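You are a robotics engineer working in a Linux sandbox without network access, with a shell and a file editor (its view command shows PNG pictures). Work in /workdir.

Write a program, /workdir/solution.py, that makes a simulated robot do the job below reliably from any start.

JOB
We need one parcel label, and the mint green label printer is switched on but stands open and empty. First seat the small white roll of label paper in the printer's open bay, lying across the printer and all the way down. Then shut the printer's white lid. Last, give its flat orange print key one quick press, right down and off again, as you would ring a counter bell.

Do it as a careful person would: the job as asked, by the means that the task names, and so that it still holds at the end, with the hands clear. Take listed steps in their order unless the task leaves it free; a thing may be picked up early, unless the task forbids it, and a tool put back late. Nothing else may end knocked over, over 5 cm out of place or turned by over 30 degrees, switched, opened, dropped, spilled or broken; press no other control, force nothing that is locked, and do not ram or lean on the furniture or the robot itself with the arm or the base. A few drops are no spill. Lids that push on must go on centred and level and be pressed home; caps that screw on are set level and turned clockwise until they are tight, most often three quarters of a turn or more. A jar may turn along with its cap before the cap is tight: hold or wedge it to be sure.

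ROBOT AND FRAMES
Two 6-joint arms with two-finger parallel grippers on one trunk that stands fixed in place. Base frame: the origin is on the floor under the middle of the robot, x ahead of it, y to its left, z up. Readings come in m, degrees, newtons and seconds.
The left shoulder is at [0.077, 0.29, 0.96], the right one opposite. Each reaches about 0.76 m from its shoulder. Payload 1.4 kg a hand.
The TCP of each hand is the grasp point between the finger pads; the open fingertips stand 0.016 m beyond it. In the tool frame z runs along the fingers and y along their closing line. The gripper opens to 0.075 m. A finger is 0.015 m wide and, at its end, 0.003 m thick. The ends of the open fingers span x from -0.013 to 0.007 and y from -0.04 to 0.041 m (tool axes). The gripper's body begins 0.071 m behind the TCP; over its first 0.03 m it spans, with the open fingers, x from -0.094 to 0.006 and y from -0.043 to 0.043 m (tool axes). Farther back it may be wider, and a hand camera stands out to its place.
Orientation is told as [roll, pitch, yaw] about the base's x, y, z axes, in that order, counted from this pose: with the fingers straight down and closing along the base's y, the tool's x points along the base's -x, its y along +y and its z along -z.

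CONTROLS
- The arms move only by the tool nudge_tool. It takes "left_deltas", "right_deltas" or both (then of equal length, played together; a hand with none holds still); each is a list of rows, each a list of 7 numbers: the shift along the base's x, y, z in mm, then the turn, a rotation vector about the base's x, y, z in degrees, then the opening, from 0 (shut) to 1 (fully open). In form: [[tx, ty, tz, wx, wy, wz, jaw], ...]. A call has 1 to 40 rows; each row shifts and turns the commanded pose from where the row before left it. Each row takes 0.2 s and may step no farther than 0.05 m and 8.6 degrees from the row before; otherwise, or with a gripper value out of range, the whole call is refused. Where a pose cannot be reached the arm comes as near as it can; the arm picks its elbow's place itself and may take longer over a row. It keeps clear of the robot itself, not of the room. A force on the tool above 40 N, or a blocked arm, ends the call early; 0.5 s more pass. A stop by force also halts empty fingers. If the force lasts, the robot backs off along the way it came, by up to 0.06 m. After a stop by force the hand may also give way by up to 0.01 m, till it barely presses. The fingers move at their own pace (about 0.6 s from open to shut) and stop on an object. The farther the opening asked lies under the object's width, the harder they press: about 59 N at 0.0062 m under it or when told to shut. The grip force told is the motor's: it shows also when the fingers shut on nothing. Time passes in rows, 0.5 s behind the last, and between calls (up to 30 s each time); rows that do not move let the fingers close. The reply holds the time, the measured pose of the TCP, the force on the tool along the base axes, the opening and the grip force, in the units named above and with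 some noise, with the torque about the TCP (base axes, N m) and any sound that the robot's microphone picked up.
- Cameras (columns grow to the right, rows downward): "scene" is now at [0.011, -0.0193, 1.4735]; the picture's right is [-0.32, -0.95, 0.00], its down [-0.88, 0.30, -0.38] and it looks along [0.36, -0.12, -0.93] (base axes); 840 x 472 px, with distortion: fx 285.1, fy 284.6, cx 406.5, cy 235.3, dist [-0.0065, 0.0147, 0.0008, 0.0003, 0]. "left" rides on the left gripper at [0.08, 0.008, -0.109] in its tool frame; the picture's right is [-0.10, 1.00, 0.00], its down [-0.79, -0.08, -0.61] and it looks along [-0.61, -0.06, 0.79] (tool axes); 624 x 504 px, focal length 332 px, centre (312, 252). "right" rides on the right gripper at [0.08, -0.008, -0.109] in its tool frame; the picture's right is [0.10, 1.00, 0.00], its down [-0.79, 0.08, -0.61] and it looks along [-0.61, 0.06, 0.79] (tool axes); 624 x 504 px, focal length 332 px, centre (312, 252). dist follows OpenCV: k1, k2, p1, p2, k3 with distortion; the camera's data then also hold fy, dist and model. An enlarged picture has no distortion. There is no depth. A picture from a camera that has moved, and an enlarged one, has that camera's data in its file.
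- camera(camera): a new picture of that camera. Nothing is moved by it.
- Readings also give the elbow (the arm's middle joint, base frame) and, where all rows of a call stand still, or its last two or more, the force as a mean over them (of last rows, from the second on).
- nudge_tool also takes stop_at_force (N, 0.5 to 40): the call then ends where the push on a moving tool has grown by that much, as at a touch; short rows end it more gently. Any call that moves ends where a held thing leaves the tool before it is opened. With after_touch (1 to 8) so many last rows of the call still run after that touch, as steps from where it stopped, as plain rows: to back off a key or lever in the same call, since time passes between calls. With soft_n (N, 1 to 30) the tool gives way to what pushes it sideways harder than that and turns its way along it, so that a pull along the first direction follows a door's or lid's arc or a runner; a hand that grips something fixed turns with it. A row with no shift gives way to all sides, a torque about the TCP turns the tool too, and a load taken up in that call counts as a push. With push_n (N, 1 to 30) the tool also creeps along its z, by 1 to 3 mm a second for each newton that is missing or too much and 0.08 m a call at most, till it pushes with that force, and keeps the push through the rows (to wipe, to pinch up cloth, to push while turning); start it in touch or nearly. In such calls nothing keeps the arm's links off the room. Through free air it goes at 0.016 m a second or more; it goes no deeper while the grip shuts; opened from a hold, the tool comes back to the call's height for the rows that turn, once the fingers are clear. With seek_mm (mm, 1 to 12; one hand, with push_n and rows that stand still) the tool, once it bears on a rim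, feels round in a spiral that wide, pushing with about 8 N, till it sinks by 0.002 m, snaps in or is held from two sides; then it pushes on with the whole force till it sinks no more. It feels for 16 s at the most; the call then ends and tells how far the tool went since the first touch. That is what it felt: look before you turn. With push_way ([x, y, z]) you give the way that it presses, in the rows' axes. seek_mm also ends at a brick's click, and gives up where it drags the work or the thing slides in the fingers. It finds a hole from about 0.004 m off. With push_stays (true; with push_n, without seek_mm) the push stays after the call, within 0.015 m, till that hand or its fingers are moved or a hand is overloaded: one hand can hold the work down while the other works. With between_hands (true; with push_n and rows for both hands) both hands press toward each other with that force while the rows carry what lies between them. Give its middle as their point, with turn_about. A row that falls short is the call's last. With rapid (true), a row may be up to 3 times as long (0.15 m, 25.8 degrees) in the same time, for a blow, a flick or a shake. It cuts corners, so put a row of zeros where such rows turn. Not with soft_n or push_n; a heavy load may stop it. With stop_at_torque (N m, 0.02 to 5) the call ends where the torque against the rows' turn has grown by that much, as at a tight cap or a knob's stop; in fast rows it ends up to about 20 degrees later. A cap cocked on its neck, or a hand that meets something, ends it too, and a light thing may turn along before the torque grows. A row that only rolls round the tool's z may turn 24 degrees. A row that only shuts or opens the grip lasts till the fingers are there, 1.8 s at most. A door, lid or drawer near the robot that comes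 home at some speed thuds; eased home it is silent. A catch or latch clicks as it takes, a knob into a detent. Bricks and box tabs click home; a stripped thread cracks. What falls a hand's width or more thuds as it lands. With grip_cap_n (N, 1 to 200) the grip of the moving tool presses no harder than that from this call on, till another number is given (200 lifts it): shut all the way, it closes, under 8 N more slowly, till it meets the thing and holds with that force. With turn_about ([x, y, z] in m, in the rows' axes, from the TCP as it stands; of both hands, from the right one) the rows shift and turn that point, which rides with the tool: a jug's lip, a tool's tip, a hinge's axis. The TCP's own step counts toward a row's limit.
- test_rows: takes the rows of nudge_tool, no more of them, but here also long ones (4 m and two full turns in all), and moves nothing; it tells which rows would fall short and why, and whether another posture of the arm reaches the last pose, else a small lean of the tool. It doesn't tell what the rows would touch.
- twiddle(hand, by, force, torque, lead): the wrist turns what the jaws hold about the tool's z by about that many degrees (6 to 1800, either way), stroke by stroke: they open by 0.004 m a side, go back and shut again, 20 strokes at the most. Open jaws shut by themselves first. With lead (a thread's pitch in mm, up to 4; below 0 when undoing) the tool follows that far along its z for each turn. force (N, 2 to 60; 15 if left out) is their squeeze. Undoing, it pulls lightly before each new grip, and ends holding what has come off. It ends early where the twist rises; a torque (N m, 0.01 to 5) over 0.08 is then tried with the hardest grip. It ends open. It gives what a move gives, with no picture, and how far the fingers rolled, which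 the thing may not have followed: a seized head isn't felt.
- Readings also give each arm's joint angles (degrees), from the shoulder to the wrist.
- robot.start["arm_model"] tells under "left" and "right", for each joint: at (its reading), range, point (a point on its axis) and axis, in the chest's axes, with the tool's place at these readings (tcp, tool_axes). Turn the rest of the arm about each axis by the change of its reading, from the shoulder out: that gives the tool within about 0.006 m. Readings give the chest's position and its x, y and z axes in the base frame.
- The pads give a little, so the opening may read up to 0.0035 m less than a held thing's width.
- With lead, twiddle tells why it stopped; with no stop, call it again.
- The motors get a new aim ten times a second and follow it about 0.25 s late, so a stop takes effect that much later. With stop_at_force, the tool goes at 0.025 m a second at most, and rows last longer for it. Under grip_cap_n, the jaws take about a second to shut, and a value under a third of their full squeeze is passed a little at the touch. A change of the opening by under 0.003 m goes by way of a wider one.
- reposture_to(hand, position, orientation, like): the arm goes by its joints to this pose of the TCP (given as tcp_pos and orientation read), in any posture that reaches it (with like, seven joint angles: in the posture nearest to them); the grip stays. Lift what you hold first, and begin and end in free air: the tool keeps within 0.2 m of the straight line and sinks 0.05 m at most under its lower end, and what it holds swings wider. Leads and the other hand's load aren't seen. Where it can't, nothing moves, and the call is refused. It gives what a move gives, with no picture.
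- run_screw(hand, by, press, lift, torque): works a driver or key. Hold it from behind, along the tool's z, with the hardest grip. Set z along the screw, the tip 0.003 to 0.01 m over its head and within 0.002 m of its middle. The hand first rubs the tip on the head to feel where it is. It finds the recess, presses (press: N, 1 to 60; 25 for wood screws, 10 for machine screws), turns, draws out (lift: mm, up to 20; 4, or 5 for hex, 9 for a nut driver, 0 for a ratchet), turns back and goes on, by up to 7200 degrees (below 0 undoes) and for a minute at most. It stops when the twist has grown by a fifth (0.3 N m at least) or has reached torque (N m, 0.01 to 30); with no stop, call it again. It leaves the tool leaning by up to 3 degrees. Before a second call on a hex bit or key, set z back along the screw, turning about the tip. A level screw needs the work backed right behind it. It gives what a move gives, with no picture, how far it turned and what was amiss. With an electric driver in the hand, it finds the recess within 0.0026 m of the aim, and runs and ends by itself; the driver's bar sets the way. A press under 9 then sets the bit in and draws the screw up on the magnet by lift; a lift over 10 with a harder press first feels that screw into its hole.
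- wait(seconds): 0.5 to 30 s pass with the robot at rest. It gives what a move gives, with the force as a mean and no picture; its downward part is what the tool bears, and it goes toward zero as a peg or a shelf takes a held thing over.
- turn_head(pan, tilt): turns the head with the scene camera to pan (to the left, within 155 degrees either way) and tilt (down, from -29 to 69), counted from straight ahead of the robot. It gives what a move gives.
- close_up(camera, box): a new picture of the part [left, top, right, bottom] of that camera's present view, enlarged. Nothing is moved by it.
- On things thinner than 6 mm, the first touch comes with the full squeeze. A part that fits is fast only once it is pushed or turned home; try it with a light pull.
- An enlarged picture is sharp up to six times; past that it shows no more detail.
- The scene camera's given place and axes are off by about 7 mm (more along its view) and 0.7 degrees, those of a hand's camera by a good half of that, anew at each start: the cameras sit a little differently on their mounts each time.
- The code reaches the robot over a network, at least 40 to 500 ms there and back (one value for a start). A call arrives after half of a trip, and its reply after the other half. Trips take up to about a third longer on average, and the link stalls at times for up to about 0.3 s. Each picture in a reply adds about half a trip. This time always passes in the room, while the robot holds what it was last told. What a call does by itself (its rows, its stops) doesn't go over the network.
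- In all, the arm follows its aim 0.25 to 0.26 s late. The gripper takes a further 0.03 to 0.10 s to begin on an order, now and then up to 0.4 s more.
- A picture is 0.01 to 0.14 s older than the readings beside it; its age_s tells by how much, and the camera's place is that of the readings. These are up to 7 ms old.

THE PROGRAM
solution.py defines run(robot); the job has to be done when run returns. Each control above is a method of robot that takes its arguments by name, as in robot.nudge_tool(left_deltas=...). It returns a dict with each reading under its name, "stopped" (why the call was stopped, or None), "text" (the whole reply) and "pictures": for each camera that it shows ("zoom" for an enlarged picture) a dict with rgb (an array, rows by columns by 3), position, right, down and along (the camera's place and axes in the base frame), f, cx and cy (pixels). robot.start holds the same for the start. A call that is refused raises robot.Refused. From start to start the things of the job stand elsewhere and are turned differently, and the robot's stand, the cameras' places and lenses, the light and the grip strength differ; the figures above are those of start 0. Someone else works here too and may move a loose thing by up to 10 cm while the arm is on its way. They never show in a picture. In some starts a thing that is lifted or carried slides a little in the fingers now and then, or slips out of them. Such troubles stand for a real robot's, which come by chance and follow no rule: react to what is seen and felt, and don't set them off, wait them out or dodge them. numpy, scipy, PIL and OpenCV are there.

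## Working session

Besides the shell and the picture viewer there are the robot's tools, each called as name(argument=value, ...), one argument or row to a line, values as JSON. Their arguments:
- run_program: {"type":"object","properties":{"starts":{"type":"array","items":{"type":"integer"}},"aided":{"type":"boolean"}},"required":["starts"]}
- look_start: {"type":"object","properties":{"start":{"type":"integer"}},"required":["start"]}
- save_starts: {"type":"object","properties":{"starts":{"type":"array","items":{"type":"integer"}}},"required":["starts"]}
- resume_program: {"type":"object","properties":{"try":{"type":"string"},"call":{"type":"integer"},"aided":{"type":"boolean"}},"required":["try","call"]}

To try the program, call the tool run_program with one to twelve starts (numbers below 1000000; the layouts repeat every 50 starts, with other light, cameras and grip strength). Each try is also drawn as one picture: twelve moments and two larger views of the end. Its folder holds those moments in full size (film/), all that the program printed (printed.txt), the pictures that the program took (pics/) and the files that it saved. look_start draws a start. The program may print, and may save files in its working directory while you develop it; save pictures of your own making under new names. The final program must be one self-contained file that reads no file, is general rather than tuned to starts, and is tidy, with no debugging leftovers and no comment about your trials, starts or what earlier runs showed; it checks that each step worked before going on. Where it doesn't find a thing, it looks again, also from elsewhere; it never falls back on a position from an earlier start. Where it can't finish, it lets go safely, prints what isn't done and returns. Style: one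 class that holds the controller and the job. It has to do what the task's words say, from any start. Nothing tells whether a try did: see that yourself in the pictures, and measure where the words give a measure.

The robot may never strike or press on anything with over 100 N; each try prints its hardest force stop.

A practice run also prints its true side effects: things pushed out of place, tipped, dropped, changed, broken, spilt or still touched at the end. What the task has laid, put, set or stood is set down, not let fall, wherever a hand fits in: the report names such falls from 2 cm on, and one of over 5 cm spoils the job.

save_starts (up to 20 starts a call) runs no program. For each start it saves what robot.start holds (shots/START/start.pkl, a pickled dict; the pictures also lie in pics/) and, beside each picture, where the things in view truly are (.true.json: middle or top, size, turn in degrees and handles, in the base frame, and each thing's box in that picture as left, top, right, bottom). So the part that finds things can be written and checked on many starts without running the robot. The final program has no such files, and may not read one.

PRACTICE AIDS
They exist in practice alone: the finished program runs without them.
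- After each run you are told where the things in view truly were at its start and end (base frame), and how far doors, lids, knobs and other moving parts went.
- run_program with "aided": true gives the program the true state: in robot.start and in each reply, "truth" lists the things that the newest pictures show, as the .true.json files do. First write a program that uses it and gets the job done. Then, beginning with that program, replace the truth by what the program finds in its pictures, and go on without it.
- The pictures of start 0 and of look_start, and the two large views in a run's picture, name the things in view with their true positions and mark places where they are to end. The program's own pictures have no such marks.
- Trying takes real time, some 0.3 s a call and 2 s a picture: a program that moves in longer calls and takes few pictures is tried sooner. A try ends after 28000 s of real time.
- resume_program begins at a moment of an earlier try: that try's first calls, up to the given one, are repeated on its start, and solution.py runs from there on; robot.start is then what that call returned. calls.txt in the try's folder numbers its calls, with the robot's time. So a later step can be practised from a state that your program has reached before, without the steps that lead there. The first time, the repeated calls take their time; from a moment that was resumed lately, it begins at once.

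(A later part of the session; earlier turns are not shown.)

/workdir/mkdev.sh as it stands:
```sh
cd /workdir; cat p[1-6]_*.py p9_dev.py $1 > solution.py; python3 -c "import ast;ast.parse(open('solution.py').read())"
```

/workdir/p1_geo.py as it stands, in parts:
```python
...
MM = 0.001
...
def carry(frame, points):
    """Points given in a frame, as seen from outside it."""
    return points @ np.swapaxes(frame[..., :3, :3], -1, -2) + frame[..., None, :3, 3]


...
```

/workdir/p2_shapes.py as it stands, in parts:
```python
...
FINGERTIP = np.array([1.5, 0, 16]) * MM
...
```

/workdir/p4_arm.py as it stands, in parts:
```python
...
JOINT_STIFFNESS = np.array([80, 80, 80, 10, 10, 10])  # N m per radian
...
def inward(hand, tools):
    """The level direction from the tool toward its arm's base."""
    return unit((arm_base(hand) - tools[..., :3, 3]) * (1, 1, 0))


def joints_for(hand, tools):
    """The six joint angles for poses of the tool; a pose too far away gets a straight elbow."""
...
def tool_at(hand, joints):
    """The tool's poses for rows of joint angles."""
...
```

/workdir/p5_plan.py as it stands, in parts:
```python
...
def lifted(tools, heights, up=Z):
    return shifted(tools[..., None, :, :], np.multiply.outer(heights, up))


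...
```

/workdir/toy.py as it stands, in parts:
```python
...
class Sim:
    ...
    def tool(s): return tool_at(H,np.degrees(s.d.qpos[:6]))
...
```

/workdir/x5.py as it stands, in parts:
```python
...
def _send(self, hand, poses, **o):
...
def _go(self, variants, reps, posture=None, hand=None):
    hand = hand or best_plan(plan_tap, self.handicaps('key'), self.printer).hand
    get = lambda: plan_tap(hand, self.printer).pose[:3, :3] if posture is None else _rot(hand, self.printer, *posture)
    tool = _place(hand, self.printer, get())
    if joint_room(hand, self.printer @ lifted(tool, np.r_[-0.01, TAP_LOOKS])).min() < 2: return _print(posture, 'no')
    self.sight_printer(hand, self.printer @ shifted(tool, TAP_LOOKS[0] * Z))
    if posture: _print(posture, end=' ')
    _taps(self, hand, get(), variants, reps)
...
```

```bash
cd /workdir; cat >> xg.py <<'EOF'
def _stroke(self, hand, h, R):
    "R rows: (height mm over the key by the arm or None to stay, N down, N inward, mm down by the wrist alone)"
    t = self.tool(hand); out = -inward(hand, t); A = np.array([-Z, -out]); q = joints_for(hand, t)
    J = A @ (carry(tool_at(hand, q + 0.01 * np.eye(6)), FINGERTIP[None])[:, 0] - carry(tool_at(hand, q), FINGERTIP[None])[0]).T / np.radians(0.01)
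    H = np.array([0 if r[0] is None else r[0] * MM - h for r in R]); R = np.array([(list(r) + [0, 0])[1:4] for r in R], float)
    W = J[0] * (np.arange(6) > 2); W = W / (W @ W)
    return tool_at(hand, joints_for(hand, lifted(self.aim[hand], H)) + np.degrees(R[:, :2] @ J / JOINT_STIFFNESS + np.outer(R[:, 2] * MM, W)))
def _two(land, release, split=True, **k):
    def fn(self, hand, h, rows, v):
        L = land(h / MM) if callable(land) else land
        P = _stroke(self, hand, h, L + release); c = lambda: self.reading['text'].count('click')
        if not split: _send(self, hand, P); return c()
        _send(self, hand, P[:len(L)]); n = c(); _send(self, hand, P[len(L):])
        return ('.' if n == 1 else str(n)) + 'r' * min(c(), 1)
    return dict(fn=fn, **k)
EOF
cat xg.py - > x5.py <<'EOF'
def _experiment(self):
    R1 = [(8, -3), (25, -1)]
    _go(self, {'V1': _two(lambda h: [(h / 2, 0), (-.5, 0), (-2, 1), (-2.5, 3), (-2.5, 5.5)], R1),
       'in': _two(lambda h: [(h / 2, 0), (-.5, 0), (-2, .5, .5), (-2.5, 2, 1.4), (-2.5, 3.5, 2.4)], [(8, 0, 0), (25, 0)]),
       'wr': _two(lambda h: [(None, 0, 0, h * .6), (None, 0, 0, h + 3), (None, 0, 0, h + 9), (None, 1, 0, h + 15)], [(8, 0), (25, 0)], start=4, at=(4, 0)),
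       'slow': _two(lambda h: [(h / 2, 0), (0, 0), (-2, 0), (-2, .5), (-2, 1), (-2, 2), (-2, 3)], [(-2, 1), (0, -1), (25, -1)])}, 27)
EOF
sh mkdev.sh x5.py
```

```text
(no output)
```

run_program(
  starts=[33,111],
  aided=true,
)

```text
start 33: the program ran to its end; ended at 833 s after 653 calls; force stops 0; side effects: none; picture: runs/053_start33/film.png
truly, at the start (base frame, m): thermal label roll middle [0.45, -0.079, 0.766], turned 74.0 degrees; printer roll bay top [0.697, -0.01, 0.762], turned -71.0 degrees; printer roll lid middle [0.747, 0.008, 0.846], turned to 105.0 degrees (shut 0.0, open 105.0); print key middle [0.634, -0.061, 0.813], slid to -0.0 (shut 0.0, open 0.002); printer power switch middle [0.635, -0.019, 0.813], slid to 0.012 (shut 0.0, open 0.012); label printer middle [0.642, -0.029, 0.779], turned -71.0 degrees
truly, at the end (base frame, m): thermal label roll middle [0.45, -0.079, 0.766], turned 74.0 degrees; printer roll bay top [0.698, -0.009, 0.762], turned -71.0 degrees; printer roll lid middle [0.699, -0.009, 0.802], turned to -0.0 degrees (shut 0.0, open 105.0); print key middle [0.634, -0.061, 0.814], slid to -0.0 (shut 0.0, open 0.002); printer power switch middle [0.635, -0.018, 0.813], slid to 0.012 (shut 0.0, open 0.012); label printer middle [0.643, -0.028, 0.779], turned -71.0 degrees; cardboard offcut middle [0.93, -0.06, 0.752], turned -60.0 degrees; block eraser middle [0.97, 0.01, 0.759], turned -70.0 degrees; night sticker pack middle [0.863, -0.385, 0.771], turned -135.0 degrees; moon sticker pack middle [0.888, -0.373, 0.775], turned -135.0 degrees; tulip sticker pack middle [0.866, -0.392, 0.776], turned -135.0 degrees; rosebud sticker pack middle [0.865, -0.397, 0.777], turned -135.0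 degrees; checked sticker pack middle [0.856, -0.41, 0.777], turned -135.0 degrees; posy sticker pack middle [0.868, -0.404, 0.778], turned -135.0 degrees; mint-edged sticker pack middle [0.886, -0.402, 0.778], turned -135.0 degrees; index card middle [0.74, 0.34, 0.751], turned -87.0 degrees
truly, parts that move: printer roll lid turns from 0 (shut) to 105 (open) degrees: 105 at the start, -0 to 105 on the way, -0 at the end; print key slides from 0 (shut) to 2 (open) mm: -0 at the start, -0 to 2.2 on the way, -0 at the end; printer power switch slides from 0 (shut) to 12 (open) mm: 12 at the start, 12 to 12 on the way, 12 at the end; wax warmer switch slides from 0 (shut) to 12 (open) mm: 0 at the start, 0 to 0 on the way, 0 at the end
r lean 41 xz -0.0 yz -0.65 e 78 lev [602 406 173   4  30] n27 V1:22 in:222222r2 wr:233r22222r233322r4223332323 slow:rrr2222r

start 111: the program ran to its end; ended at 750 s after 659 calls; force stops 0; side effects: none; picture: runs/053_start111/film.png
truly, at the start (base frame, m): thermal label roll middle [0.577, -0.201, 0.766], turned -107.0 degrees; printer roll bay top [0.582, 0.078, 0.762], turned 9.0 degrees; printer roll lid middle [0.574, 0.131, 0.846], turned to 105.0 degrees (shut 0.0, open 105.0); print key middle [0.622, 0.007, 0.813], slid to -0.0 (shut 0.0, open 0.002); printer power switch middle [0.58, 0.015, 0.813], slid to 0.012 (shut 0.0, open 0.012); label printer middle [0.591, 0.021, 0.779], turned 9.0 degrees
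truly, at the end (base frame, m): thermal label roll middle [0.577, -0.201, 0.766], turned -107.0 degrees; printer roll bay top [0.581, 0.08, 0.762], turned 9.0 degrees; printer roll lid middle [0.581, 0.081, 0.802], turned to -0.0 degrees (shut 0.0, open 105.0); print key middle [0.621, 0.008, 0.814], slid to -0.0 (shut 0.0, open 0.002); printer power switch middle [0.58, 0.016, 0.813], slid to 0.012 (shut 0.0, open 0.012); label printer middle [0.591, 0.022, 0.779], turned 9.0 degrees; cardboard offcut middle [0.88, -0.11, 0.752], turned -60.0 degrees; index card middle [0.69, 0.29, 0.751], turned -87.0 degrees; block eraser middle [0.92, -0.04, 0.759], turned -70.0 degrees; index card middle [0.81, 0.29, 0.751], turned -90.0 degrees; wax warmer switch middle [0.99, 0.096, 0.783], slid to 0.0 (shut 0.0, open 0.012); sealing wax cup middle [1.0, -0.034, 0.759], turned -90.0 degrees; wax warmer middle [1.03, 0.09, 0.765], turned -90.0 degrees
truly, parts that move: printer roll lid turns from 0 (shut) to 105 (open) degrees: 105 at the start, -0 to 105 on the way, -0 at the end; print key slides from 0 (shut) to 2 (open) mm: -0 at the start, -0 to 2.2 on the way, -0 at the end; printer power switch slides from 0 (shut) to 12 (open) mm: 12 at the start, 12 to 12 on the way, 12 at the end; wax warmer switch slides from 0 (shut) to 12 (open) mm: 0 at the start, 0 to 0 on the way, 0 at the end
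r lean 42 xz -0.02 yz 0.67 e 72 lev [618 409 172  -4 -30] n27 V1:2r2r in:222r222r wr:33222r2222222r224r3r4r233322223 slow:rrr2rrrrrr
```

```bash
cd /workdir; ls; wc -l p*.py; cat mkdev.sh; diff bak/s6/p5_plan.py p5_plan.py; diff bak/s6/p6_job.py p6_job.py; ls bak/s6
```

```text
ba.py
bak
dbg.py
desk.py
dims.py
e1.py
e10.py
e11.py
e12.py
e2.py
e3.py
e4.py
e5.py
e6.py
e7.py
e8.py
e9.py
ex_common.py
fast.py
fd.pkl
fing.py
fing2.py
fits.pkl
fr.py
fr2.py
g1.py
g2.py
g3.py
g4.py
g5.py
h1.py
h10.py
h11.py
h12.py
h13.py
h2.py
h3.py
h4.py
h5.py
h6.py
h7.py
h8.pkl
h8.py
h8.txt
h9.py
i1.py
i2.py
i3.py
i4.py
j1.py
k0.py
k1.py
k2.py
k3.py
lib.py
lv.py
m1.py
m2.py
m3.py
m4.pkl
m4.py
m5.py
m6.py
m7.pkl
m7.py
m8.py
mk.py
mkdev.sh
mont.py
p1_geo.py
p2_shapes.py
p3_vision.py
p4_arm.py
p5_plan.py
p6_job.py
p9_dev.py
pics
rep.py
rs.py
runs
shots
solution.py
start0
t1.py
t10_0.txt
t10_1.txt
t2.py
t3.py
t4.py
t5.py
t6.py
tab.py
toy.py
toy10.py
toy10_0.pkl
toy10_1.pkl
toy2.py
toy2_1.pkl
toy2_2.pkl
toy3.py
toy4.py
toy4_1.pkl
toy4_2.pkl
toy5.pkl
toy5.py
toy6.py
toy6_1.pkl
toy6_2.pkl
toy7.py
toy8.py
toy8_1.pkl
toy8_2.pkl
toy9.py
v
x1.py
x2.py
x3.py
x4.py
x5.py
x6.py
xg.py
xh.py
   74 p1_geo.py
  131 p2_shapes.py
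  361 p3_vision.py
  151 p4_arm.py
  243 p5_plan.py
  533 p6_job.py
   88 p9_dev.py
 1581 total
cd /workdir; cat p[1-6]_*.py p9_dev.py $1 > solution.py; python3 -c "import ast;ast.parse(open('solution.py').read())"
196c196,197
<     The fingers lean, so that the wrist gives way and cushions the key's stop; an upright hand bounces off it.
---
>     So that they do not bounce on the key, the elbow is well bent and the fingers lean along their closing line,
>     with the wrist giving way in the arm's plane only.
203,204c204,206
<     cushion = np.linalg.norm(levers(hand, printer @ tools)[:, 3:], axis=1)
<     costs = strain(hand, printer @ lifted(tools, np.r_[-0.01, TAP_LOOKS])) + tightness(cushion, 0.07, 0.14)
---
>     elbow, lever = joints_for(hand, printer @ tools)[:, 2], np.abs(levers(hand, printer @ tools))
>     costs = strain(hand, printer @ lifted(tools, np.r_[-0.01, TAP_LOOKS])) + (np.maximum(80 - elbow, 0) / 15) ** 2
>     costs += (rotations[:, 2, 0] / 0.3) ** 2 + (lever[:, 4] / 0.04) ** 2 + (np.maximum(0.12 - lever[:, 3], 0) / 0.05) ** 2
14c14
< TAP_STROKE = [(-0.0005, 0), (-0.002, 1), (-0.0025, 3), (-0.0025, 5.5), (0.005, 0), (0.025, 0)]
---
> TAP_STROKE = [(-0.0005, 0), (-0.002, 1), (-0.0025, 3), (-0.0025, 5.5), (0.008, -3), (0.025, -1)]
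p1_geo.py
p2_shapes.py
p3_vision.py
p4_arm.py
p5_plan.py
p6_job.py
```

```bash
cd /workdir; cat p5_plan.py; cat p4_arm.py
```

```text
# ---------------------------------------------------------------- grasps

Plan = namedtuple("Plan", "cost hand pose grip", defaults=(np.inf, None, None, None))  # grip: the roll in the tool's frame
SEAT = np.array([0, 0, 0.012 + ROLL_RADIUS])
GUIDE_TOP = 0.036
ENTRY = 0.017  # how far above its seat the roll is well in between the guides
PICK_PLAY, BAY_PLAY, RELEASE_PLAY = 0.02, 0.011, 0.006  # by how much the fingers open wider than the roll
PICK_LOOKS, SEAT_LOOKS = (0.085, 0.035), (0.062, 0.029)  # how far above its goal the hand stops to look
TAP_LOOKS = (0.04, 0.012)
LIFT = 0.04  # how far the hand rises straight up from its work
PUSH_START = 0.04  # how far above the start of its sweep the hand arrives
KEY, TRAY = np.array([77, 28, 67.4]) * MM, np.array([134, 0, 5]) * MM


def resting_poses():
    """Ways in which the roll may lie in the bay: seated, beside its seat, on one guide, or askew on the rails."""
    rows = [(0, 0, 28, yaw, 0) for yaw in (90, 84, 96)]
    rows += [(x, 0, 30, yaw, 0) for x in (-21, -13, 13, 21) for yaw in (82, 98)]
    rows += [(x, side * y, z, 90, side * tilt) for x in (-20, -10, 0, 10, 20) for side in (1, -1)
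             for y, z, tilt in ((3, 39, 29), (10, 42, 36))]
    rows += [(0, y, 30.5, yaw, 0) for y in (-8, 0, 8) for yaw in (-40, -20, 0, 20, 40)]
    table = np.array(rows, float)
    return pose(table[:, :3] * MM, turn(Z, table[:, 3]) @ turn(-Y, table[:, 4]))


RESTING_POSES = resting_poses()


def is_seated(roll):
    return (np.abs(roll[:3, 3] - SEAT) < (0.007, 0.007, 0.005)).all() and abs(roll[1, 0]) > np.cos(np.radians(12))


def grips_across(slant):
    """Grips on the roll's mantle, the fingers slanted along it; above 0 the camera's side is the lower one."""
    depth = np.array([0.0105, 0.008, 0.006]) - 0.0055 * abs(np.sin(np.radians(slant)))
    along = depth * np.tan(np.radians(22 - slant))
    return pose(FINGERTIP, turn(Y, slant)) @ pose(-np.outer(along, X) - np.outer(depth, Z))


def grips_by_ends():
    return pose(FINGERTIP + 0.002 * X + np.outer((0.002, 0.005, 0.008), Z), turn(Z, 90))


# The styles of holding the roll, the handiest first, each with its grips from the deepest to the shallowest.
GRIPS = {style: grips_by_ends() if style == "ends" else grips_across(style)
         for style in (10, 5, 15, 0, 20, "ends", 25, 30, -10, 35, 40, 45, -20)}


def by_ends(grip):
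    return abs(grip[1, 0]) > 0.7


def width(grip):
    return 2 * (ROLL_HALF_LENGTH if by_ends(grip) else ROLL_RADIUS)


def leans(grip, count):
    """A spread of the angles by which the hand may lean round the roll's axis."""
    return np.linspace(-1, 1, count) * (56 if by_ends(grip) else 28)


def backed(tools, distances):
    """The tool's poses drawn back along the fingers."""
    return tools[..., None, :, :] @ pose(-np.multiply.outer(distances, Z))


def lifted(tools, heights, up=Z):
    return shifted(tools[..., None, :, :], np.multiply.outer(heights, up))


def lying(frame, up):
    """The frame turned as little as needed for its x to lie square to up, with its z against up."""
    x = unit(frame[:3, 0] - up * (frame[:3, 0] @ up))
    return pose(frame[:3, 3], np.column_stack([x, np.cross(x, up), -up]))


def in_bay(roll, printer):
    return np.linalg.norm((inverse(printer) @ roll)[:2, 3]) < 0.045


def pick_opening(grip, roll, printer):
    return width(grip) + (BAY_PLAY if in_bay(roll, printer) else PICK_PLAY)


def plan_pick(hand, style, roll, printer, lid, like=None, limit=40):
    """The tool's pose for taking the roll in this style from where it lies, turned about like a given pose."""
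    deepest = GRIPS[style][0]
    flip, lean, rank = combinations((0, 180), leans(deepest, 15), range(len(GRIPS[style])))
    roll, grips = lying(roll, printer[:3, 2]), GRIPS[style][rank]
    tools = roll @ pose(rotation=turn(Z, flip) @ turn(X, lean)) @ inverse(grips)
    ways = backed(tools, np.r_[0, PICK_LOOKS])
    costs = strain(hand, np.concatenate([ways, lifted(tools, [LIFT])], 1)) + 1.2 * rank
    if like is not None:
        costs += (np.linalg.norm(turn_vector(tools[:, :3, :3] @ like[:3, :3].T), axis=1) / 12) ** 2
    if costs.min() > limit:
        return Plan()
    points, boxes = hand_points(pick_opening(deepest, roll, printer)), printer_boxes(lid)
    over_desk = ROLL_RADIUS - (carry(tools, points) - roll[:3, 3]).dot(roll[:3, 2]).max(-1)
    best, cost = cheapest(costs + tightness(over_desk, -0.002, 0.0045), lambda chosen: tightness(
        clearance(ways[chosen], points, printer, boxes)[0].min(-1), 0.001, 0.02), limit)
    return Plan() if best is None else Plan(cost, hand, tools[best], grips[best])


def plan_laying(hand, grip, spots, taker, style, printer, lid, limit=40):
    """The roll's pose on one of the spots of the desk, where the taker can grasp it in this style."""
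    spot, yaw, lean = combinations(range(len(spots)), np.arange(0, 360, 20), 0.8 * leans(grip, 5))
    rolls = pose(spots[spot] + ROLL_RADIUS * Z, turn(Z, yaw) @ DOWN @ turn(X, lean))
    ways = backed(rolls @ inverse(grip), np.r_[0, PICK_LOOKS])
    flip, lean = combinations((0, 180), 0.6 * leans(GRIPS[style][0], 3))
    takes = rolls[2::5, None] @ pose(rotation=turn(Z, flip) @ turn(X, lean)) @ inverse(GRIPS[style][0])
    farther = shifted(takes, -0.02 * inward(taker, takes))
    costs = strain(hand, ways) + np.repeat(strain(taker, backed(farther, np.r_[0, PICK_LOOKS])).min(1), 5)
    points, boxes = hand_points(width(grip) + PICK_PLAY), printer_boxes(lid)

    def trouble(chosen):
        from_printer, from_desk = clearance(ways[chosen[0]], points, printer, boxes)
        taking = plan_pick(taker, style, rolls[chosen[0]], printer, lid).cost
        return np.array([tightness(from_printer.min(), 0.015, 0.035) + tightness(from_desk[0], -0.002, 0.0045) + taking / 2])

    best, cost = cheapest(costs, trouble, limit, batch=1, patience=150)
    return Plan() if best is None else Plan(cost, hand, rolls[best], grip)


def plan_seating(hand, grip, printer, limit=40):
    """Where in the printer's frame the roll is let go: on the bay's floor, or as little above it as can be."""
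    flip, lean, height = combinations((90, -90), np.arange(-12, 61, 3), np.arange(0, 0.019, 0.002))
    rolls = pose(SEAT + np.outer(height, Z), turn(Y, lean) @ turn(Z, flip) @ DOWN)
    tools = printer @ rolls @ inverse(grip)
    ways = lifted(tools, np.r_[0, SEAT_LOOKS], printer[:3, 2])
    points, boxes = hand_points(width(grip) + RELEASE_PLAY), printer_boxes(LID_OPEN, backing=0.04)
    ends = points[:, 2] > 0.004
    costs = strain(hand, ways) + height / 0.005 + (height / 0.012) ** 2
    if by_ends(grip):  # the fingers do not fit in between the guides
        costs[carry(rolls @ inverse(grip), points[ends])[..., 2].min(1) < GUIDE_TOP + 0.003] = np.inf
    else:  # a roll that is let go in the air runs off the lower finger
        costs += (height * np.sin(np.radians(lean)) / 0.001) ** 2
    best, cost = cheapest(costs, lambda chosen: tightness(
        np.minimum(*clearance(tools[chosen], points[~ends], printer, boxes)), 0, 0.006), limit)
    return Plan() if best is None else Plan(cost, hand, rolls[best], grip)


def leanings(hand, point):
    """A spread of the tool's orientations for work at this point."""
    out = point - arm_base(hand)
    pitch, sideways, roll = combinations(np.arange(0, 81, 8), (-30, -15, 0, 15, 30), np.arange(-105, 106, 15))
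    return turn(Z, np.degrees(np.arctan2(out[1], out[0]))) @ turn(Y, -pitch) @ turn(X, sideways) @ turn(Z, roll) @ DOWN


def tip_at(points, rotations):
    return pose(points, rotations) @ pose(-FINGERTIP)


def lid_limit(points, margin=0.0):
    """The widest angle of the lid that these points in the printer's frame leave room for."""
    x, y, z = np.moveaxis(points - HINGE, -1, 0)
    reach, angle, limit = np.hypot(x, z), np.degrees(np.arctan2(z, x)), 180.0
    angle = np.where(angle < -90, angle + 360, angle)
    for near, far, _, half_width, _, height in np.array([box[:6] for box in LID_BOXES]) * MM:
        swept = (reach > near - margin) & (reach < far + margin) & (np.abs(y) < half_width + margin)
        lead = np.degrees(np.arcsin(np.minimum((height + margin) / (reach + 1e-9), 1)))
        limit = np.minimum(limit, np.where(swept, angle - lead, 180).min(-1))
    return limit


def plan_push(hand, printer, lid, goal, limit=40):
    """The poses, in the printer's frame, by which the shut fingers sweep the lid from its angle down to the goal."""
    rotations = printer[:3, :3].T @ leanings(hand, carry(printer @ lid_frame(lid), 0.06 * X[None])[0])
    which, across, radius, lead = combinations(range(len(rotations)), (-0.04, -0.03, 0.03, 0.04), (0.06, 0.068), (14, 24, 36))
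    angles = np.linspace(lid + lead, goal, 7, axis=1)
    tips = carry(lid_frame(angles), (np.outer(radius, X) + np.outer(across, Y))[:, None, None])[:, :, 0]
    ways = tip_at(tips, rotations[which, None])
    ways = np.concatenate([shifted(ways[:, :1], PUSH_START * Z), ways], 1)
    costs = strain(hand, printer @ ways) + (radius - 0.06) / 0.008 + (np.abs(across) - 0.03) / 0.01 + lead / 40
    points, body = hand_points(0), printer_boxes(None)
    fingers = points[:, 2] > -0.05

    def trouble(index):
        local = carry(ways[index], points)
        pushed = lid_limit(local[1:, fingers]).clip(0, lid)
        jerky = np.diff(pushed) < 2.2 * np.diff(angles[index])
        if jerky.any() or (lid_limit(local[1:, ~fingers], 0.01) < pushed).any():
            return np.inf
        return tightness(np.min(clearance(ways[index, -3:], points[points[:, 2] < 0.01], pose(), body)), 0.003, 0.012)

    def troubles(chosen):
        free = lid_limit(carry(ways[chosen, :2], points[fingers]), 0.006).min(1) > lid
        return np.array([trouble(index) if behind else np.inf for index, behind in zip(chosen, free)])

    best, cost = cheapest(costs, troubles, limit)
    return Plan() if best is None else Plan(cost, hand, ways[best])


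def plan_tap(hand, printer, limit=40):
    """The tool's pose, in the printer's frame, with the ends of the shut fingers on the print key.

    So that they do not bounce on the key, the elbow is well bent and the fingers lean along their closing line,
    with the wrist giving way in the arm's plane only.
    """
    rotations = printer[:3, :3].T @ leanings(hand, carry(printer, KEY[None])[0])
    points = hand_points(0)
    ends = carry(pose(rotation=rotations), points[points[:, 2] > 0.012])
    weights = np.exp((ends[..., 2:].min(1, keepdims=True) - ends[..., 2:]) / 0.001)
    tools = pose(KEY - (weights * ends).sum(1) / weights.sum(1), rotations)
    elbow, lever = joints_for(hand, printer @ tools)[:, 2], np.abs(levers(hand, printer @ tools))
    costs = strain(hand, printer @ lifted(tools, np.r_[-0.01, TAP_LOOKS])) + (np.maximum(80 - elbow, 0) / 15) ** 2
    costs += (rotations[:, 2, 0] / 0.3) ** 2 + (lever[:, 4] / 0.04) ** 2 + (np.maximum(0.12 - lever[:, 3], 0) / 0.05) ** 2
    best, cost = cheapest(costs, lambda chosen: tightness(np.minimum(
        *clearance(tools[chosen], points[points[:, 2] < 0], pose(), printer_boxes(0))), 0.004, 0.014), limit)
    return Plan() if best is None else Plan(cost, hand, tools[best])


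def plan_look(hand, point, printer, lid, limit=40):
    """The tool's pose from which its camera looks steeply down on the point."""
    rotations = leanings(hand, point)
    which, distance = combinations(range(len(rotations)), (0.11, 0.14, 0.17))
    tools = pose(point, rotations[which]) @ pose(-np.outer(distance, Z))
    sight = unit(point - carry(tools, HAND_CAMERA[None])[:, 0])
    costs = strain(hand, tools[:, None]) + (np.degrees(np.arccos(-sight[:, 2])) / 10) ** 2 + distance / 0.05
    points, boxes = hand_points(FULL_OPENING), printer_boxes(lid)
    best, cost = cheapest(costs, lambda chosen: tightness(
        np.minimum(*clearance(tools[chosen], points, printer, boxes)), 0.028, 0.04), limit)
    return Plan() if best is None else Plan(cost, hand, tools[best])


def standoff(hand, tool, points, printer, lid):
    """A pose near this one from which the hand can look at the printer without coming close to it."""
    back, up, nearer = combinations(np.arange(0, 0.19, 0.03), np.arange(0, 0.13, 0.03), np.arange(0, 0.1, 0.03))
    wished = shifted(backed(tool, back), np.outer(up, Z) + np.outer(nearer, inward(hand, tool)))
    joints = np.clip(joints_for(hand, wished), JOINT_LOW + 3, JOINT_HIGH - 3)
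    tools, boxes = tool_at(hand, joints), printer_boxes(lid)
    costs = np.linalg.norm(tools[:, :3, 3] - tool[:3, 3], axis=1) + nearer / 2 + 0.02 * stretch(joints)
    return tools[cheapest(costs, lambda chosen: 6 * np.maximum(
        0.038 - np.minimum(*clearance(tools[chosen], points, printer, boxes)), 0))[0]]


def best_plan(planner, handicaps, *arguments, limit=40):
    """The cheapest of the plans that the planner makes for the hands. handicaps: what each hand costs on top."""
    best = Plan()
    for hand, handicap in handicaps.items():
        plan = planner(hand, *arguments, limit=min(best.cost - handicap, limit))
        best = min(best, plan._replace(cost=plan.cost + handicap), key=lambda plan: plan.cost)
    return best

# ---------------------------------------------------------------- arms

SIDES = {"left": 1, "right": -1}
JOINT_LOW = np.array([-148, -88, 14, -88, 2, -118.0])  # the elbow is straight at 14 degrees
JOINT_HIGH = np.array([173, 118, 175, 88, 178, 118.0])
EASY_ELBOW = 42  # with a straighter elbow the arm sways for a while after each move
SHOULDER_OFFSET, UPPER_ARM, WRIST_LINK = 0.02, 0.264, 0.074
FOREARM, FOREARM_KINK = np.hypot(0.245, 0.06), np.arctan2(0.06, 0.245)
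WRIST_TO_TCP = np.array([0.044, 0, 0.1663])
JOINT_STIFFNESS = np.array([80, 80, 80, 10, 10, 10])  # N m per radian


def arm_base(hand):
    return np.array([0.06, 0.3 * SIDES[hand], 0.96])


def inward(hand, tools):
    """The level direction from the tool toward its arm's base."""
    return unit((arm_base(hand) - tools[..., :3, 3]) * (1, 1, 0))


def joints_for(hand, tools):
    """The six joint angles for poses of the tool; a pose too far away gets a straight elbow."""
    x, z = tools[..., :3, 0], tools[..., :3, 2]
    wrist = tools[..., :3, 3] - tools[..., :3, :3] @ WRIST_TO_TCP - arm_base(hand)
    swing = np.arctan2(wrist[..., 1], wrist[..., 0])
    cos, sin = np.cos(swing), np.sin(swing)
    pitch = np.arctan2(z[..., 0] * cos + z[..., 1] * sin, -z[..., 2])
    out = np.hypot(wrist[..., 0], wrist[..., 1]) - SHOULDER_OFFSET - WRIST_LINK * np.sin(pitch)
    up = wrist[..., 2] + WRIST_LINK * np.cos(pitch)
    bend = np.arccos(np.clip((out ** 2 + up ** 2 - UPPER_ARM ** 2 - FOREARM ** 2) / (2 * UPPER_ARM * FOREARM), -1, 1))
    shoulder = np.arctan2(out, up) - np.arctan2(FOREARM * np.sin(bend), UPPER_ARM + FOREARM * np.cos(bend))
    elbow = bend + FOREARM_KINK
    back = -np.stack([np.cos(pitch) * cos, np.cos(pitch) * sin, np.sin(pitch)], -1)
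    roll = np.arctan2((np.cross(back, x) * z).sum(-1), (back * x).sum(-1))
    sideways = np.arcsin(np.clip(z[..., 1] * cos - z[..., 0] * sin, -1, 1))
    side = SIDES[hand]
    return np.degrees(np.stack([-side * swing, shoulder, elbow, np.pi - pitch - shoulder - elbow,
                                np.pi / 2 + side * sideways, -side * roll], -1))


def tool_at(hand, joints):
    """The tool's poses for rows of joint angles."""
    side = SIDES[hand]
    swing, shoulder, elbow, flex, sideways, roll = np.moveaxis(np.asarray(joints, float), -1, 0)
    chain = pose(arm_base(hand), turn(Z, -side * swing))
    chain = chain @ pose(SHOULDER_OFFSET * X, turn(Y, shoulder)) @ pose(UPPER_ARM * Z, turn(Y, elbow - 90))
    chain = chain @ pose((0.245, 0, 0.06), turn(Y, flex - 90)) @ pose(-WRIST_LINK * Z, turn(X, side * (sideways - 90)))
    return chain @ pose(rotation=turn(Z, side * roll) @ DOWN) @ pose(WRIST_TO_TCP)


def levers(hand, tools):
    """How far the fingertips sink for each radian that a joint turns."""
    nudged = tool_at(hand, joints_for(hand, tools)[..., None, :] + np.vstack([np.zeros(6), 0.1 * np.eye(6)]))
    heights = carry(nudged, FINGERTIP[None])[..., 0, 2]
    return (heights[..., :1] - heights[..., 1:]) / np.radians(0.1)


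def joint_room(hand, tools):
    """How many degrees the nearest joint is from its end; an almost straight elbow counts as near it."""
    joints = joints_for(hand, tools)
    room = np.minimum(joints - JOINT_LOW, JOINT_HIGH - joints)
    room[..., 2] = np.minimum((joints[..., 2] - JOINT_LOW[2] - 8) * 0.35, JOINT_HIGH[2] - joints[..., 2])
    return room.min(-1)


def stretch(joints):
    """By how many degrees the elbow is straighter than is easy."""
    return np.maximum(EASY_ELBOW - joints[..., 2], 0)


def strain(hand, tools):
    """The cost of holding each series of poses (last axis but two): lean and nearness to the joints' ends."""
    room = joint_room(hand, tools).min(-1)
    lean = np.degrees(np.arccos(np.clip(-tools[..., 2, 2], -1, 1))).max(-1)
    return np.where(room < 1, np.inf, (lean / 30) ** 2 + (np.maximum(11 - room, 0) / 4) ** 2)


def clearance(tools, points, printer, boxes):
    """For each pose of the tool: the least distance of its points from the printer, and from the desk."""
    local = carry(inverse(printer) @ tools, points)
    near = (np.abs(local - (0.04, 0, 0)) < (0.16, 0.09, 0.175)).all(-1)
    distance = np.full(near.shape, 0.04)
    if near.any():
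        distance[near] = np.minimum(distance_to(boxes, local[near]), 0.04)
    return distance.min(-1), local[..., 2].min(-1)


def tightness(distance, least, ample):
    """A cost that is zero at an ample distance, 6 at the least distance and infinite below it."""
    return np.where(distance < least, np.inf, 6 * (np.maximum(ample - distance, 0) / (ample - least)) ** 2)


def cheapest(costs, further_costs, limit=np.inf, batch=16, patience=None):
    """Index and size of the least sum of costs and further_costs(indices), which is asked as seldom as can be."""
    order, best = np.argsort(costs)[:patience], (None, limit)
    for first in range(0, len(order), batch):
        chosen = order[first:first + batch]
        chosen = chosen[costs[chosen] < best[1]]
        if not len(chosen):
            break
        totals = costs[chosen] + further_costs(chosen)
        if totals.min() < best[1]:
            best = chosen[totals.argmin()], totals.min()
    return best if best[0] is not None else (None, np.inf)


def joint_way(hand, corners, step=0.04):
    """Poses along straight joint moves through the corners, each within one row of the one before."""
    poses = []
    for a, b in zip(corners, corners[1:]):
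        fine = tool_at(hand, np.linspace(a, b, 9))
        distance, angle = np.max([gap(p, q) for p, q in zip(fine, fine[1:])], 0) * 8
        count = int(np.ceil(max(distance / step, angle / 7.5, 1e-6)))
        poses.append(tool_at(hand, np.linspace(a, b, count + 1)[1:]))
    return np.concatenate(poses)


def eased(way):
    """Rows of joint angles from the first one on, in smaller steps where the elbow is almost straight."""
    pace = np.interp(np.minimum(way[1:, 2], way[:-1, 2]), (30, 50), (0.8, 12))
    counts = np.ceil(np.abs(np.diff(way[:, 2])) / pace + 1e-6).astype(int)
    return np.vstack([np.linspace(a, b, count + 1)[1:] for a, b, count in zip(way, way[1:], counts)])


def route(hand, start, goal, points, printer, boxes):
    """A way through free air: straight in the joints, or over points above the two ends."""
    def raised(tool):
        shifts = [up * Z + back * inward(hand, tool) for up, back in
                  ((0, 0), (0.03, 0), (0.06, 0), (0.1, 0), (0.05, 0.04), (0.1, 0.06), (0.15, 0.05), (0.15, 0.12))]
        joints = joints_for(hand, shifted(tool, np.array(shifts + [-0.05 * tool[:3, 2], -0.1 * tool[:3, 2]])))
        by_shoulder = joints[0] - np.outer((5, 10), np.eye(6)[1])
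        return np.clip(np.vstack([joints, by_shoulder]), JOINT_LOW + 2, JOINT_HIGH - 2)

    def free(tools):
        return np.minimum(*clearance(tools, points, printer, boxes))

    firsts, lasts = raised(start), raised(goal)
    corners = np.array([[firsts[0], a, b, lasts[0]] for a in firsts for b in lasts])
    lengths = np.linalg.norm(np.diff(tool_at(hand, corners)[..., :3, 3], axis=1), axis=2).sum(1)
    at_start, at_goal = free(np.array([start, goal]))

    def crowding(chosen):
        way = joint_way(hand, corners[chosen[0]], 0.015)
        wanted = np.minimum(at_start + 0.3 * np.linalg.norm(way[:, :3, 3] - start[:3, 3], axis=1),
                            at_goal + 0.3 * np.linalg.norm(way[:, :3, 3] - goal[:3, 3], axis=1))
        return np.array([40 * max((np.minimum(wanted - 0.003, 0.035) - free(way)).max(), 0)])

    return corners[cheapest(lengths + (stretch(corners).max(1) / 25) ** 2, crowding, batch=1)[0]]
```

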